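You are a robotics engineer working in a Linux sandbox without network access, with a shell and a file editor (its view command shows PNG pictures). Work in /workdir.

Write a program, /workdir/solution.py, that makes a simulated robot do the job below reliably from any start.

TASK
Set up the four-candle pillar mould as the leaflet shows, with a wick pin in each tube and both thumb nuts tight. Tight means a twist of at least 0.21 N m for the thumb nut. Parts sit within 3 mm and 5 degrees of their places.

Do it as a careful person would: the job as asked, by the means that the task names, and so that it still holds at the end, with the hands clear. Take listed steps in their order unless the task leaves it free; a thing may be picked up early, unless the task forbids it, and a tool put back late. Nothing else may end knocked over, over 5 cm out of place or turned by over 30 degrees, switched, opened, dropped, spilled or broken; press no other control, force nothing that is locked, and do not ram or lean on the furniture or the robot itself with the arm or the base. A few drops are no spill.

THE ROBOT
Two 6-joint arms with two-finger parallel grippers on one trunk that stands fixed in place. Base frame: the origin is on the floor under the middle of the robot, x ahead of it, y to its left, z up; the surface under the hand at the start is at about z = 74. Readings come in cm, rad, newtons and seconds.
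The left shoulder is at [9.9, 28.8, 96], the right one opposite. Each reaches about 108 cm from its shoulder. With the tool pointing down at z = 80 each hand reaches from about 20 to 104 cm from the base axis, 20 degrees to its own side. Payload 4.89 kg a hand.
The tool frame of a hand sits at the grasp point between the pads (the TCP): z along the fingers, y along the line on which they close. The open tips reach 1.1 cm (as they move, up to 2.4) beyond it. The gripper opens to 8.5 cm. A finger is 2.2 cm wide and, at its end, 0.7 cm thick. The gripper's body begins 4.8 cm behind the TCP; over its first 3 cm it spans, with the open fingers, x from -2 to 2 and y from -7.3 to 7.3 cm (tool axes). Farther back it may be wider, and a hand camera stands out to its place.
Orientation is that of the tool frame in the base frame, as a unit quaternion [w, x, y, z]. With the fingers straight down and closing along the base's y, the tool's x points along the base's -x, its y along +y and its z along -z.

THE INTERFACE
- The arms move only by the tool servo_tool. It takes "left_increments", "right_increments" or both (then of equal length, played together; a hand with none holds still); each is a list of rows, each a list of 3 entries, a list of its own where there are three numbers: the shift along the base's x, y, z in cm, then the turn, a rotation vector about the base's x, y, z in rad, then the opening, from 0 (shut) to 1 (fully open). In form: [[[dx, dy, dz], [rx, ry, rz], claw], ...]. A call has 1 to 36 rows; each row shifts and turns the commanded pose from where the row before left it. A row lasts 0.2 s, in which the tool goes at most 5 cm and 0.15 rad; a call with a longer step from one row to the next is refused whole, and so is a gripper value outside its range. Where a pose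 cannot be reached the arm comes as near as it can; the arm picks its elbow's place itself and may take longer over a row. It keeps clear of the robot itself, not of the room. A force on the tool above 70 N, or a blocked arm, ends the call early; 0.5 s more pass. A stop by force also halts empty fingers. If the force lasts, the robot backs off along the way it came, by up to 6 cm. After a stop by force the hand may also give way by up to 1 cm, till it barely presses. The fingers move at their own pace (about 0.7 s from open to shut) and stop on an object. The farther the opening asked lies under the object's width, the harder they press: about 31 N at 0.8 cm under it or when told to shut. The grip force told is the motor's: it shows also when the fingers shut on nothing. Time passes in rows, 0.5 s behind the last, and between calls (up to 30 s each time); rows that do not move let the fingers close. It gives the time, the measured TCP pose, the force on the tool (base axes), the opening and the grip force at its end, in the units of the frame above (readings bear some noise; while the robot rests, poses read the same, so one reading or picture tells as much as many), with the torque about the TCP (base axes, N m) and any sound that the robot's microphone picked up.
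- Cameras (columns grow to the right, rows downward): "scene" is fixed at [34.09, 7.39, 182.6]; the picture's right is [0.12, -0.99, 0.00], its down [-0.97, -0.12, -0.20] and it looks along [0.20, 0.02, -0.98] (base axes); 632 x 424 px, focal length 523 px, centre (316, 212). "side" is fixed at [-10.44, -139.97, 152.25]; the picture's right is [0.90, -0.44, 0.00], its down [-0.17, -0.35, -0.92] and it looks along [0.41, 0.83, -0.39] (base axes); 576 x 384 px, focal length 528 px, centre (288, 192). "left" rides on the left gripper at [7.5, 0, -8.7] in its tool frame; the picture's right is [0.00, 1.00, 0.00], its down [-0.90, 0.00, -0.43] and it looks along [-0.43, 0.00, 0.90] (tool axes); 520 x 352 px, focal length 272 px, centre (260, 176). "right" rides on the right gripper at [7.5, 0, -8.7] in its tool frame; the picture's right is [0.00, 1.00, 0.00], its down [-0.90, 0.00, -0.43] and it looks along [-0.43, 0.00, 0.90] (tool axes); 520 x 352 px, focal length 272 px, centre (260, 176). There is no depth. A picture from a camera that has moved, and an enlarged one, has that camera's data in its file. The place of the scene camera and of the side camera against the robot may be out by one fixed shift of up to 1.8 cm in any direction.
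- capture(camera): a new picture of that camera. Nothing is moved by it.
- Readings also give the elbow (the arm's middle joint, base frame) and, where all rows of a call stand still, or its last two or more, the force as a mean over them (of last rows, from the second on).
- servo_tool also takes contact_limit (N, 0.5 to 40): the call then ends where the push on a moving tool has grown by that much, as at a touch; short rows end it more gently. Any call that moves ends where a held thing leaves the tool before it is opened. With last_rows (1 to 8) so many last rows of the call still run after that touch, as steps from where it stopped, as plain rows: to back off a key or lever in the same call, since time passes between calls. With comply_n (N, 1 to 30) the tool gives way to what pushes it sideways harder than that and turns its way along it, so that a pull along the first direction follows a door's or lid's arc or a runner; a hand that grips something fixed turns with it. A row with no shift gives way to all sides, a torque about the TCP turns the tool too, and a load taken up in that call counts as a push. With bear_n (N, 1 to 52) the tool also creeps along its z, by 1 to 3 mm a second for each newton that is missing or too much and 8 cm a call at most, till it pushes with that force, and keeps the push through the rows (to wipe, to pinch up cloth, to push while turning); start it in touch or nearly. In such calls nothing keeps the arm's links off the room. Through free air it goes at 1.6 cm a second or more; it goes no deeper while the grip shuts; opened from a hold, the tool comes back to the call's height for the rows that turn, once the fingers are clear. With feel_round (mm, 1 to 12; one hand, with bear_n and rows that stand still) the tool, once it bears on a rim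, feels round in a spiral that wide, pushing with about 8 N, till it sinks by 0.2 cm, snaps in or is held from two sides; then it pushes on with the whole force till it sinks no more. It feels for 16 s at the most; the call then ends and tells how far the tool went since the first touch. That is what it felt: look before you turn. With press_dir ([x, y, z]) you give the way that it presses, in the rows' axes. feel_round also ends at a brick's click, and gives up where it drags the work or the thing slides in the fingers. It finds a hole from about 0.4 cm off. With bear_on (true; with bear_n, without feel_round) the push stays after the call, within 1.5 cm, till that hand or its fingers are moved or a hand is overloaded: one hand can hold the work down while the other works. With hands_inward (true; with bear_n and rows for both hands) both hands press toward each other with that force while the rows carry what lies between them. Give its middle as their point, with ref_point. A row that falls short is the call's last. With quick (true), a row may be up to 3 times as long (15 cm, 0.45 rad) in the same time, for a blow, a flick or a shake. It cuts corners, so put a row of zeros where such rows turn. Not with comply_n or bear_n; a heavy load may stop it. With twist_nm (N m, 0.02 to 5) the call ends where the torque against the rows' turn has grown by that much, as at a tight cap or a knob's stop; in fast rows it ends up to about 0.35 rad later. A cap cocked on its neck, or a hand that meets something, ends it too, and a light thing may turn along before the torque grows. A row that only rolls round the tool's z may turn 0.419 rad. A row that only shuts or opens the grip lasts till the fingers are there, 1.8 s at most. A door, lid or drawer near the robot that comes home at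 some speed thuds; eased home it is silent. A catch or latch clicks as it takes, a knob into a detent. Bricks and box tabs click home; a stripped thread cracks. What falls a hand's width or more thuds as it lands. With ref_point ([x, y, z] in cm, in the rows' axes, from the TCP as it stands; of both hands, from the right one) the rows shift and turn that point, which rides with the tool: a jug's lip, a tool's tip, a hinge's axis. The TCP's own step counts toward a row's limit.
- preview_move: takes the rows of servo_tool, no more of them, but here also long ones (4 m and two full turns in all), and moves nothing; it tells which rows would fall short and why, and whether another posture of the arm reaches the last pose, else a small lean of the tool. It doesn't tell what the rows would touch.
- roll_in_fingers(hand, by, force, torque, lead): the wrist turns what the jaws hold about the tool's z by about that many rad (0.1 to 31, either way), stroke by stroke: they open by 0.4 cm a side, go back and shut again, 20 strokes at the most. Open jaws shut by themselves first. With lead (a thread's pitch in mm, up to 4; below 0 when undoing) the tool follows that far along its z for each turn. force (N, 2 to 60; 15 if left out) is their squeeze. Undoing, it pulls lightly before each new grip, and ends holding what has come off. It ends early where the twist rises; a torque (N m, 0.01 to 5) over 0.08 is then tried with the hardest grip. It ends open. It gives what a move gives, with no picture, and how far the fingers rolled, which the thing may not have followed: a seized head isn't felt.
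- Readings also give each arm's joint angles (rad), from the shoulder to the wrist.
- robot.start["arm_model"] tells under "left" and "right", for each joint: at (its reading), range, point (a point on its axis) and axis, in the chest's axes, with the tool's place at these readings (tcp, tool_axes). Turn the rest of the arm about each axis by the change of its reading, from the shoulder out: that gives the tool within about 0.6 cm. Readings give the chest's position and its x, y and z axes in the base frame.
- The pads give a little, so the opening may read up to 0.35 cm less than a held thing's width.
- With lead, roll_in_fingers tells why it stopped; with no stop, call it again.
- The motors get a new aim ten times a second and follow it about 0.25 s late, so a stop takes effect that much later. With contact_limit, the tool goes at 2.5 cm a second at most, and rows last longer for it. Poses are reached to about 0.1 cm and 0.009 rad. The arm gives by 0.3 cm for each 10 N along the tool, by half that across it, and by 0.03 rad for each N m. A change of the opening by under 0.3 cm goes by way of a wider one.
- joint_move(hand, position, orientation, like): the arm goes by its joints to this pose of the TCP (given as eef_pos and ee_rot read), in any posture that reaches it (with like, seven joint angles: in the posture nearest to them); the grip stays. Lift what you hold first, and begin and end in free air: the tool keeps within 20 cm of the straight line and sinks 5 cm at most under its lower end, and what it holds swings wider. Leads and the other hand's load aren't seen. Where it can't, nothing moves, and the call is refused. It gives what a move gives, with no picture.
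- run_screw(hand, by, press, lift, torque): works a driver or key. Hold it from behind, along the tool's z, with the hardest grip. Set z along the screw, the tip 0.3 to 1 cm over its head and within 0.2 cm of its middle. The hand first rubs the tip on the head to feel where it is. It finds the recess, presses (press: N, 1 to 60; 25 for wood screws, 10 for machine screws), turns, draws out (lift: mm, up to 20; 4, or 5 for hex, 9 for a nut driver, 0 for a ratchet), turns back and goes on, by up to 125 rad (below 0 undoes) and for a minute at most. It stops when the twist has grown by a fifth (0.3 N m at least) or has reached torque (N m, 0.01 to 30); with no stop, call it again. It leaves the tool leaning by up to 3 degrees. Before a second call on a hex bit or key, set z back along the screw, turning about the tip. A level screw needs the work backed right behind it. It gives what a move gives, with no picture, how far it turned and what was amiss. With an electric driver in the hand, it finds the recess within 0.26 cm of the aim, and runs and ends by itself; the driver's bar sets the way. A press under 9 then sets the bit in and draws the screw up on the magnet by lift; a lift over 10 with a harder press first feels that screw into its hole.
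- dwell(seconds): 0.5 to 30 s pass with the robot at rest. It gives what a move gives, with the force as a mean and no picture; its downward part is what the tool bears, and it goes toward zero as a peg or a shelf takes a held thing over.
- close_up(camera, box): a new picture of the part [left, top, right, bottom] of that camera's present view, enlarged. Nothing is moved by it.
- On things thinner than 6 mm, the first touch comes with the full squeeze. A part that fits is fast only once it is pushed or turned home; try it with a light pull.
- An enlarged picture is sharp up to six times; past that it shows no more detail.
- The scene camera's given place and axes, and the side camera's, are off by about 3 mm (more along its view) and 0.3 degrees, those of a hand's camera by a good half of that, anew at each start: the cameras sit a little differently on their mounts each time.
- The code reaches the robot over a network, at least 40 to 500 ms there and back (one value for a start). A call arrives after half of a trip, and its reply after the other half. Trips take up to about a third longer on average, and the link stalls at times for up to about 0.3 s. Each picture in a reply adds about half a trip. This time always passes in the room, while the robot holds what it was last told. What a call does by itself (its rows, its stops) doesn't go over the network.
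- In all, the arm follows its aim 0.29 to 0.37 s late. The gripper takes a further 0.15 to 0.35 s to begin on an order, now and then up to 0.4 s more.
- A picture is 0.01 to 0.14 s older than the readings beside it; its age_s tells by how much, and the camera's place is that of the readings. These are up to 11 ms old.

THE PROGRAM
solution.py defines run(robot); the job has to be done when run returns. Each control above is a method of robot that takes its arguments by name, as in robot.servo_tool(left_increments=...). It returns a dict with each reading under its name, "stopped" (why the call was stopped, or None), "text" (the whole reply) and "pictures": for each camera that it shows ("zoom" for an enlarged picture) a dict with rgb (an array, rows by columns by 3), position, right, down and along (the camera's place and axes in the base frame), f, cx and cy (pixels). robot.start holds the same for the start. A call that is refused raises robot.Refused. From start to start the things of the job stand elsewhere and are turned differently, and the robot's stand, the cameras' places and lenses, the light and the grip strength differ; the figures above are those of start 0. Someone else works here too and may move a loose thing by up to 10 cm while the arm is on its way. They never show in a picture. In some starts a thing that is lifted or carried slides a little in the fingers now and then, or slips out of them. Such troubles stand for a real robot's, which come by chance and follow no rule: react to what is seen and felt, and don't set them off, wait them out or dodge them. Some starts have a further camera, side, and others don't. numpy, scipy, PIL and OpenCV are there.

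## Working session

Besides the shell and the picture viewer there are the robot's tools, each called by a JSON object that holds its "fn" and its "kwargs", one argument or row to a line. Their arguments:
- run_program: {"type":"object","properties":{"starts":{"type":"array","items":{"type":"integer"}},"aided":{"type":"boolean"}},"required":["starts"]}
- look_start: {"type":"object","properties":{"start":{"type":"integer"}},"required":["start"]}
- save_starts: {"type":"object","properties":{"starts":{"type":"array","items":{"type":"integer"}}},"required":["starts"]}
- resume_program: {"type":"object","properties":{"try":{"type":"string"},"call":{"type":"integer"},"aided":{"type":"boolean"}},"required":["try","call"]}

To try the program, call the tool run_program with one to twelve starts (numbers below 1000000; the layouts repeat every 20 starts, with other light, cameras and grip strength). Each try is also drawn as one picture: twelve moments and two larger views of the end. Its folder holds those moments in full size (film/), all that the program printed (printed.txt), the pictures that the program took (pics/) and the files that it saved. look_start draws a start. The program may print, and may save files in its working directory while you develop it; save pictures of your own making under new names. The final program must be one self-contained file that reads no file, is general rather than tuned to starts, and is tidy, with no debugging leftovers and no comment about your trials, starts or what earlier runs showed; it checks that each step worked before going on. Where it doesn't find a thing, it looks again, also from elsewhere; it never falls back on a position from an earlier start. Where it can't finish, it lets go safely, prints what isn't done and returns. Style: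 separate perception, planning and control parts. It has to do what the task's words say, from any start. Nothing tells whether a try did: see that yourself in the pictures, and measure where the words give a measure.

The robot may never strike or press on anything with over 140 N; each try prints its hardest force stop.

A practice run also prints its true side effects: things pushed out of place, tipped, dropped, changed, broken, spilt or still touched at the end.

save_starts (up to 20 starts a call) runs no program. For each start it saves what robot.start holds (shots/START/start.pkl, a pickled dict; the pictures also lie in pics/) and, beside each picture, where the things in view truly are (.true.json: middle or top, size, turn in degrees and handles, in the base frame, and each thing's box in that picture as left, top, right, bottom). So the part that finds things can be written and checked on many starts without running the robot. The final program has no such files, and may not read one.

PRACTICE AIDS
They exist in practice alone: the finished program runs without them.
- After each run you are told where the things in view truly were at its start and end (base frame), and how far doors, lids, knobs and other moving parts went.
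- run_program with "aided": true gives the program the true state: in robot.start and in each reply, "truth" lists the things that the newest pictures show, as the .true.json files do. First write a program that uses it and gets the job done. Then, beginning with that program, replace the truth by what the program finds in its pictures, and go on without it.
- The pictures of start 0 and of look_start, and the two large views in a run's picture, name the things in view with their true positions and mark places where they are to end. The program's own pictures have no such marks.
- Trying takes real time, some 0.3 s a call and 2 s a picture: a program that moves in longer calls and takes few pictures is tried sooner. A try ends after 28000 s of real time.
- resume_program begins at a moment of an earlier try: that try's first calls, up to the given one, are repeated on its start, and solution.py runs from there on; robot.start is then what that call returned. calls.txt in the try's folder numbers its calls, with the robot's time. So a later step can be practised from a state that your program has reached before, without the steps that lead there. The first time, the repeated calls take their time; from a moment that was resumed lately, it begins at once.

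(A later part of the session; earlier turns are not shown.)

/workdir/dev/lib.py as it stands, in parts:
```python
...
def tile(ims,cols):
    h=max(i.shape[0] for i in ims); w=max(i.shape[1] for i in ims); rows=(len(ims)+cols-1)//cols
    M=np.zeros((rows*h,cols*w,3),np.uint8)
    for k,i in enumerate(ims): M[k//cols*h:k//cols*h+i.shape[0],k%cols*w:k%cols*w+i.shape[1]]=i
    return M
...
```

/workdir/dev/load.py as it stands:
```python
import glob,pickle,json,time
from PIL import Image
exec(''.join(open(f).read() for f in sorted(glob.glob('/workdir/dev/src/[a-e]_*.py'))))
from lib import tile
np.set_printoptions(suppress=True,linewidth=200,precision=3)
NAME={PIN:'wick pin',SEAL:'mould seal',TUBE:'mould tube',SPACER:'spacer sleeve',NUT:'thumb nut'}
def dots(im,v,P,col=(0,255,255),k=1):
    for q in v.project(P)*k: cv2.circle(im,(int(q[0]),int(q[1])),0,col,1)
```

```bash
cd /workdir; for r in runs/012*; do echo $r $(stat -c %y $r/log.txt | cut -c12-19); tr -d '\n' < $r/log.txt | sed -e 's/array//g; s/Plate(foot=//g; s/axes=([^)]*)//g; s/  */ /g; s/score=0.0), /err /g' ; echo; done
cat >> dev/load.py <<'E'
def records(run):
    R=[]
    with open(run+'/rec.pkl','rb') as f:
        while True:
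            try: R.append(pickle.load(f))
            except EOFError: return R
def picture(call):
    p=dict(list(call['pics'].values())[0]); p['rgb']=cv2.imdecode(np.frombuffer(p['rgb'],np.uint8),1); return p
def truth(run):
    s=int(run.split('start')[-1])%20; T={}
    for f in glob.glob(f'/workdir/shots/{s}/pics/*.true.json'):
        for x in json.load(open(f))['things']: T[(x['name'],tuple(x['centre']))]=x
    return list(T.values())
E
cd dev; python3 - <<'E'
from load import *
ims=[]
for run in ('../runs/012_start11','../runs/012_start16'):
    R=records(run); C={r['n']:r for r in R if r['tag']=='call'}
    V=[picture(C[r['n']])['rgb'] for r in R if r['tag']=='view']; ims+=V[:7] if '11' in run[-3:] else [V[i] for i in(0,4,5,6,8)]
Image.fromarray(tile(ims,3)).save('m.png')
E
```

```text
runs/012_start0 20:10:29
right base [63.05 4.028 74. ] 1.5705216320355102 0.9868421052631579right ({'right': ([-0.091, 0.103, 0.095, 0.001, 0.002, -0.002])}, ([63.104, 4.016, 74. ]), , err 0.10001632421878183)left base [63.128 3.943 74. ] 1.5714252060276057 0.9802631578947368left ({'left': ([-0.035, 0.064, -0.007, 0.002, 0. , 0.005])}, ([63.106, 4.002, 74. ]), , err 0.09707329449098889)({'right': ([-0.074, 0.123, 0.1 , 0.001, 0.002, -0.002]), 'left': ([-0.111, 0.04 , -0.003, 0.002, 0.003, 0. ])}, ([63.105, 4.007, 74. ]), , err 0.10884783912035911)t 49.1 60.21449875831604
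runs/012_start11 20:09:52
right base [ 72.803 -11.002 74. ] 1.5730133787045415 0.9605263157894737right ({'right': ([-0.002, -0.053, 0.02 , -0.003, 0. , 0.001])}, ([ 72.894, -10.985, 74. ]), , err 0.09635531136308514)left base [ 73.039 -10.74 74. ] 1.5717247872267435 0.5left ({'left': ([-0.072, -0.118, 0.43 , 0.002, -0.001, -0. ])}, ([ 72.931, -10.963, 74. ]), , err 0.08423383709059962)({'right': ([-0.017, -0.031, 0.022, -0.003, 0. , 0.004]), 'left': ([-0.065, -0.154, 0.43 , 0.001, -0.001, 0. ])}, ([ 72.911, -10.972, 74. ]), , err 0.11021337080080142)t 49.0 63.82629585266113
runs/012_start13 20:09:53
right base [ 67.893 -11.001 74. ] 1.5708424435964201 0.9736842105263158right ({'right': ([ 0.077, -0.029, -0.113, -0.003, -0.001, 0.002])}, ([ 68.005, -10.968, 74. ]), , err 0.11819542111659626)left base [ 67.926 -10.983 74. ] 1.5685152555471487 0.9868421052631579left ({'left': ([ 0.018, -0.102, -0.063, -0.002, 0.001, -0.006])}, ([ 68.009, -10.999, 74. ]), , err 0.0836908221569669)({'right': ([ 0.06 , -0.037, -0.108, -0.004, 0. , -0.005]), 'left': ([ 0.017, -0.119, -0.065, -0.003, 0.001, -0.005])}, ([ 68.008, -10.99 , 74. ]), , err 0.10777553575730167)t 49.4 63.8434739112854
runs/012_start16 20:09:57
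right base [68.158 -5.728 74. ] 1.5728359760024044 0.9671052631578947right ({'right': ([-0.159, -0.18 , 0.115, 0.002, -0.001, 0.003])}, ([67.957, -5.932, 74. ]), , err 0.09450382459643539)left base [67.644 -5.918 74. ] 1.5689759892494224 0.875left ({'left': ([-0.11 , 0.093, 0.191, -0.003, 0.001, -0.004])}, ([67.972, -5.955, 74. ]), , err 0.11535148427402248)({'right': ([-0.158, -0.186, 0.112, 0.002, -0.001, 0.001]), 'left': ([-0.106, 0.066, 0.187, -0.004, 0.001, -0.001])}, ([67.962, -5.941, 74. ]), , err 0.11267435636905286)t 57.2 69.1344792842865
runs/012_start2 20:10:31
right base [ 68.064 -10.778 74. ] 1.5698339707217441 0.9736842105263158right ({'right': ([-0.03 , -0.028, -0.089, 0.001, -0.002, -0.001])}, ([ 67.963, -10.933, 74. ]), , err 0.11090042025937794)left base [ 67.879 -10.898 74. ] 1.5696865960254827 0.9868421052631579left ({'left': ([ 0.07 , 0.019, 0.004, -0.001, -0.002, -0.002])}, ([ 67.964, -10.958, 74. ]), , err 0.09714651641585503)({'right': ([-0.016, -0.029, -0.086, 0.001, -0.003, -0.001]), 'left': ([ 0.054, 0.018, 0.012, -0.001, -0.001, -0.002])}, ([ 67.963, -10.944, 74. ]), , err 0.10719404665125294)t 51.5 62.532021284103394
runs/012_start8 20:09:53
 [1 t=3.5] servo_tool stopped in row 11 (left hand): the arm was blocked (forearm on somethi ['the left forearm leant on something, up to 31 N', 'stops so far: 1'] [2 t=6.1] servo_tool None ['stops so far: 1']right base [ 73.339 -15.915 74. ] 1.570324139742707 0.881578947368421 [4 t=10.8] servo_tool None ['stops so far: 1'] [6 t=15.0] servo_tool None ['stops so far: 1'] [8 t=19.2] servo_tool None ['stops so far: 1'] [10 t=23.2] servo_tool None ['stops so far: 1'] [12 t=26.1] servo_tool None ['stops so far: 1']right ({'right': ([-0.047, -0.185, -0.588, 0.001, 0.001, -0.002])}, ([ 73.029, -16.058, 74. ]), ,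 err 0.10641165480956416) [13 t=29.6] servo_tool None ['stops so far: 1'] [15 t=32.8] servo_tool None ['stops so far: 1']left base [ 72.821 -16.081 74. ] 1.569412763788215 0.9736842105263158 [17 t=37.5] servo_tool None ['stops so far: 1'] [19 t=41.7] servo_tool None ['stops so far: 1'] [21 t=45.9] servo_tool None ['stops so far: 1'] [23 t=50.2] servo_tool stopped in row 18 (left hand): the arm was blocked (forearm on somethi ['the left forearm leant on something, up to 32 N', 'stops so far: 2']left ({'left': ([ 0.005, 0.07 , 0.045, -0.003, 0. , 0.001])}, ([ 73.005, -16.063, 74. ]), , err 0.15271376854354696)({'right': ([-0.041, -0.208, -0.583, 0.001, 0.001, -0. ]), 'left': ([-0.012, 0.1 , 0.048, -0.002, 0.001, 0. ])}, ([ 73.018, -16.061, 74. ]), , err 0.12594645109094674)t 50.2 64.97423100471497
```

View /workdir/dev/m.png

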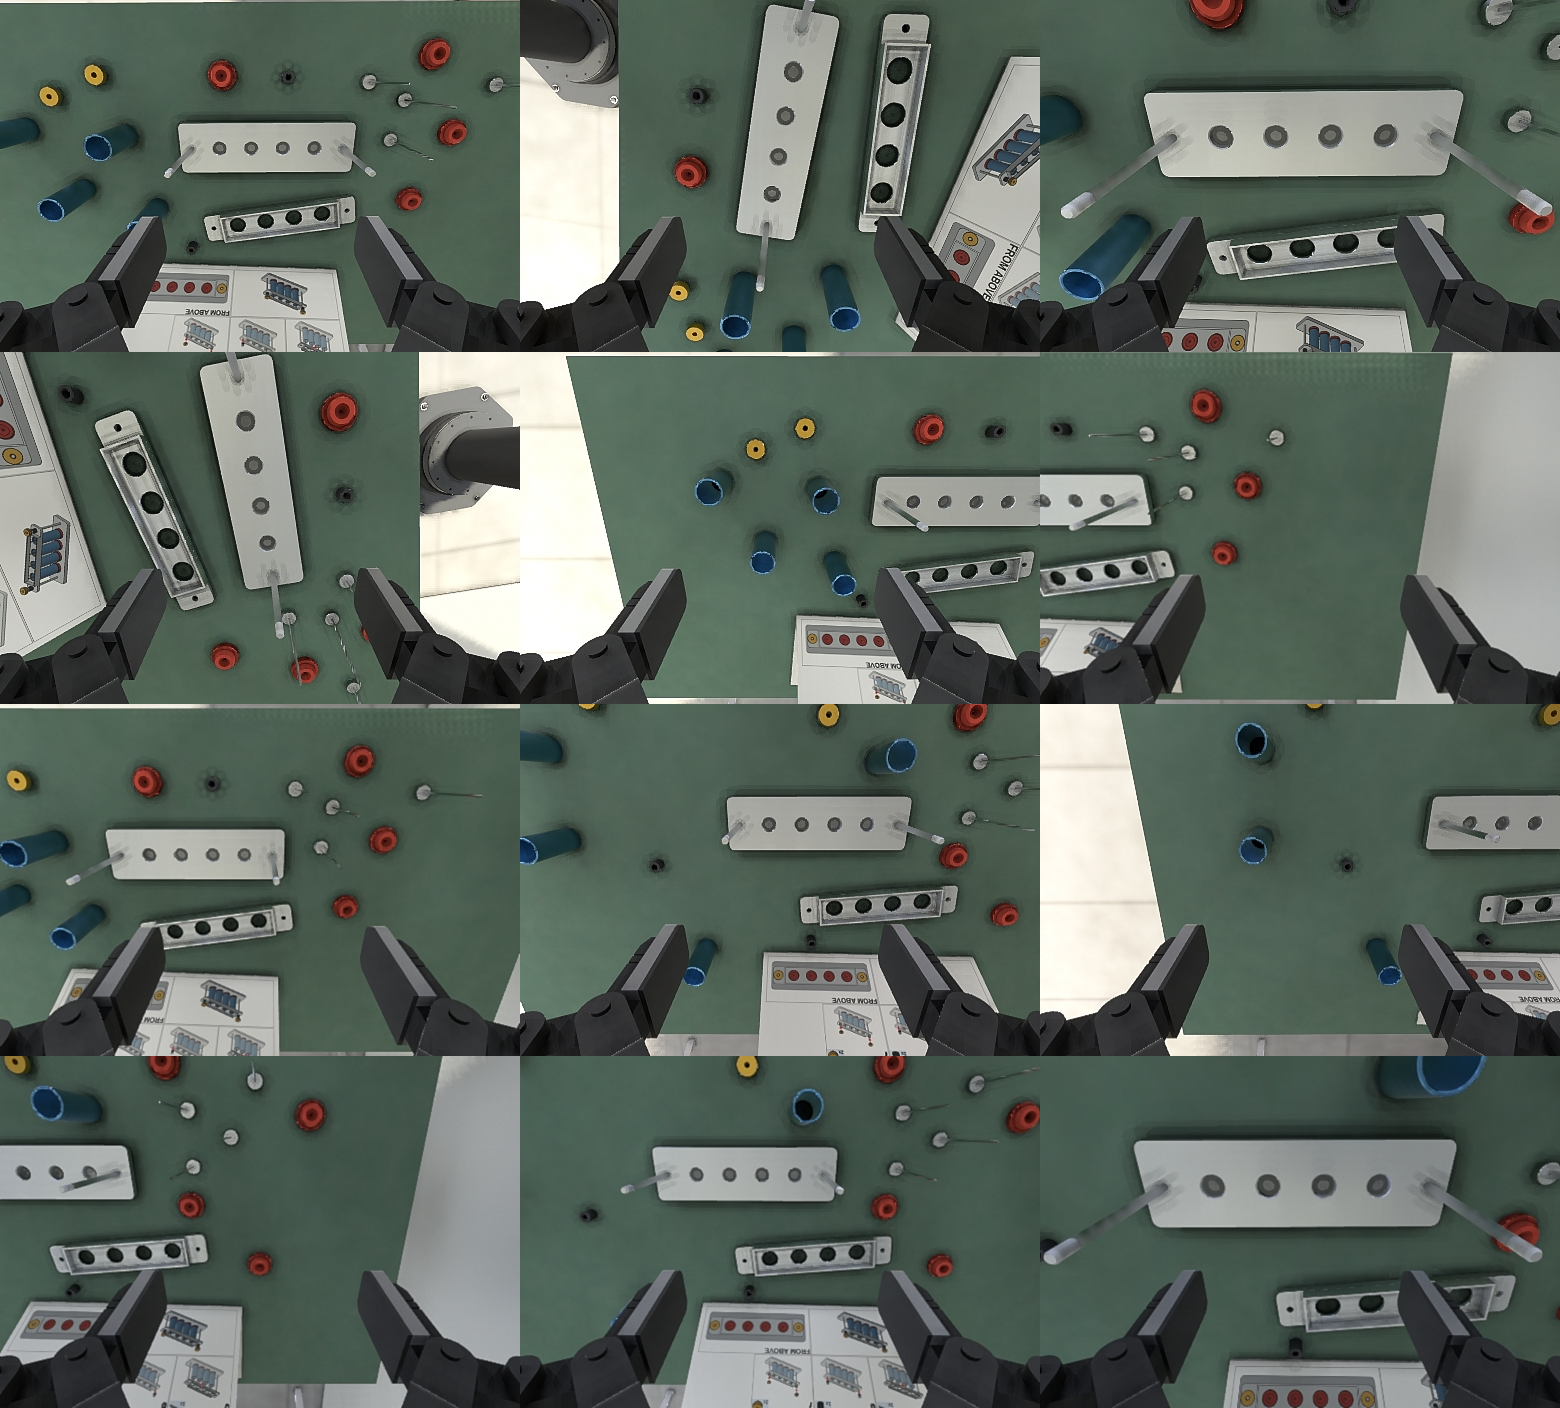

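View /workdir/runs/012_start8/film.png

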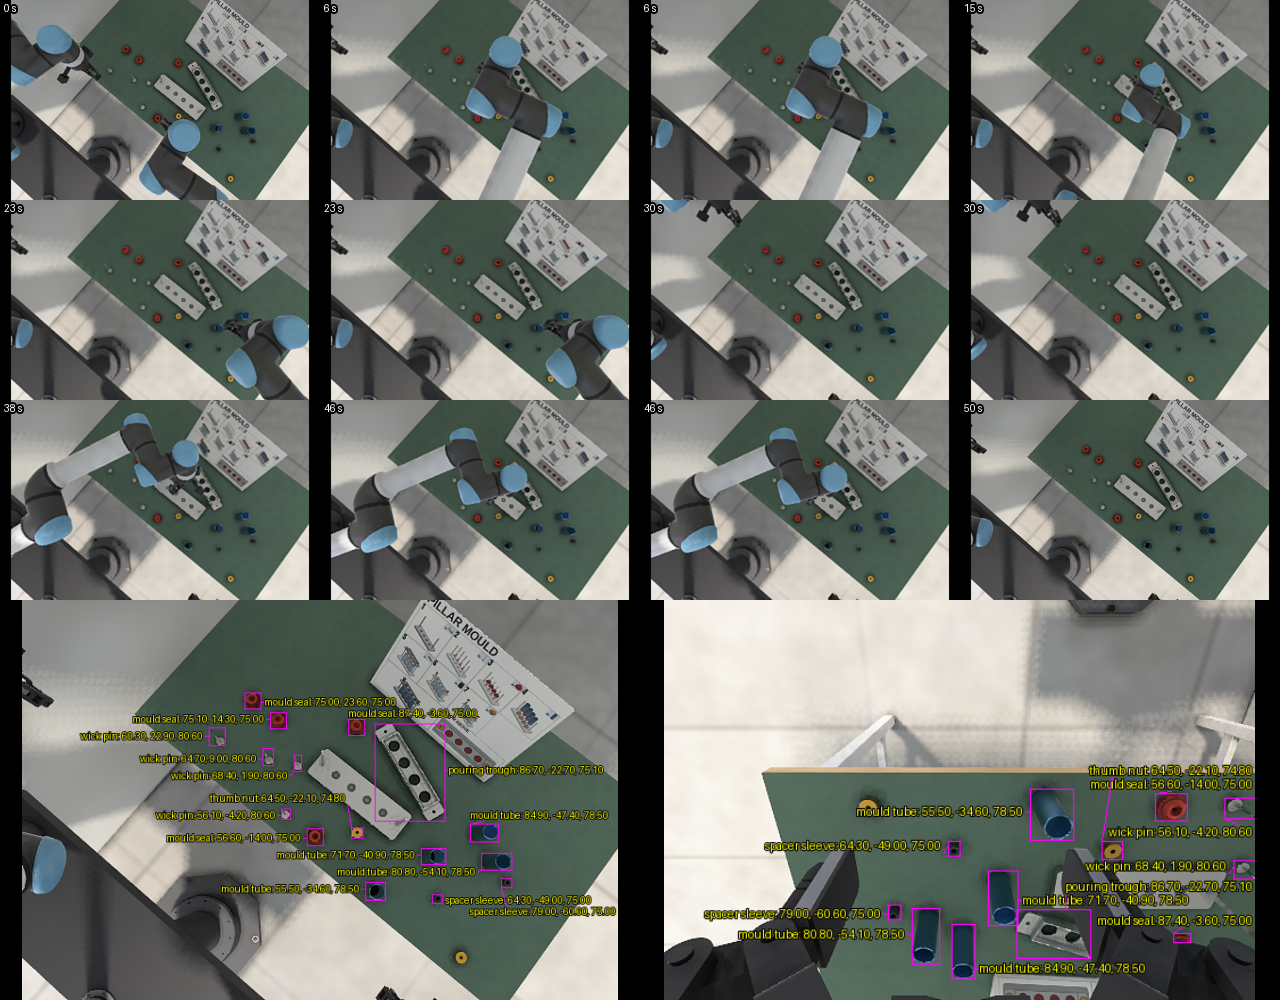

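```bash
cd /workdir/dev; python3 - <<'E'
from load import *
R=records('../runs/012_start8'); C={r['n']:r for r in R if r['tag']=='call'}
for n in (1,23): r=C[n]['reply']; print(r['stopped'],r['left_eef_pos'],r['left_elbow'],r['left_joint angles'])
for s in range(20):
    d=pickle.load(open(f'../shots/{s}/start.pkl','rb')); print(s,d['left_elbow'],d['left_joint angles'][0],d['right_elbow'],d['chest position'],d['pictures']['scene']['position'])
E
```

```text
stopped in row 11 (left hand): the arm was blocked (forearm on something outside); the commanded pose is now the measured one [42.75, 44.93, 109.68] [-7.21, 34.74, 136.13] [-0.457, -0.36, 0.0, 1.979, 1.621, 1.562, -0.459]
stopped in row 18 (left hand): the arm was blocked (forearm on something outside); the commanded pose is now the measured one [42.75, 45.96, 109.31] [-6.5, 34.56, 135.86] [-0.483, -0.353, 0.0, 1.983, 1.627, 1.564, -0.531]
0 [15.55, 43.96, 137.12] -0.288 [16.23, -36.45, 136.8] [0.0, 0.0, 96.01] [ 34.09   7.39 182.6 ]
1 [15.5, 42.65, 137.38] -0.143 [20.17, -39.45, 136.05] [-0.0, 0.0, 96.01] [ 49.17  12.87 180.09]
2 [20.24, 43.77, 135.93] -0.164 [13.01, -40.15, 137.84] [-0.0, -0.02, 96.0] [ 51.56  30.95 174.72]
3 [11.54, 41.49, 137.78] -0.031 [11.6, -39.3, 137.88] [0.01, 0.01, 96.0] [ 22.41  -1.6  178.77]
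4 [18.23, 40.99, 136.34] 0.017 [12.68, -39.41, 137.73] [-0.01, 0.0, 96.0] [ 44.45 -22.58 184.45]
5 [-3.26, 38.62, 137.54] -0.255 [14.85, -37.65, 137.59] [0.01, -0.02, 95.99] [ 51.95  27.61 175.53]
6 [7.91, 41.54, 138.64] -0.003 [13.75, -40.81, 137.66] [0.0, 0.01, 96.01] [ 42.78 -12.17 185.37]
7 [6.24, 41.16, 138.56] 0.031 [11.76, -39.63, 138.11] [-0.0, 0.02, 96.01] [ 78.7   -6.99 182.21]
8 [8.72, 40.74, 138.5] 0.215 [7.72, -41.01, 138.72] [-0.01, 0.0, 96.01] [ 51.99 -18.58 188.  ]
9 [13.09, 42.46, 138.05] -0.185 [15.26, -37.23, 137.05] [0.02, -0.01, 96.01] [ 50.48  21.47 178.54]
10 [12.57, 43.21, 138.06] -0.298 [14.69, -39.13, 137.46] [0.0, -0.01, 96.02] [ 33.78  26.66 180.77]
11 [16.48, 41.17, 137.11] 0.021 [12.11, -41.27, 137.85] [-0.0, 0.01, 95.98] [ 52.97 -31.75 183.7 ]
12 [11.75, 40.73, 137.81] 0.063 [16.54, -40.05, 137.19] [-0.0, 0.01, 96.01] [ 34.36   4.55 175.86]
13 [21.17, 42.77, 135.75] -0.106 [16.89, -40.33, 136.93] [0.02, 0.01, 96.0] [ 42.19  10.08 177.9 ]
14 [7.67, 41.24, 138.42] -0.037 [13.19, -38.57, 137.77] [-0.01, 0.0, 96.01] [ 28.12  11.07 174.62]
15 [12.68, 42.07, 138.19] -0.152 [15.55, -40.18, 137.51] [0.01, 0.01, 95.98] [ 48.91  25.13 182.64]
16 [10.98, 42.54, 138.18] -0.188 [15.17, -37.98, 137.39] [0.0, 0.01, 96.02] [ 24.95 -28.11 212.16]
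17 [8.85, 41.15, 138.31] 0.075 [6.99, -41.23, 138.62] [-0.01, -0.0, 96.0] [ 47.83  -2.3  184.9 ]
18 [18.57, 43.37, 136.53] -0.175 [15.98, -37.24, 136.91] [0.0, 0.02, 95.98] [ 89.88   7.44 178.58]
19 [17.4, 44.34, 137.01] -0.237 [10.8, -40.88, 138.39] [0.01, -0.01, 95.99] [ 44.36   0.06 187.29]
```

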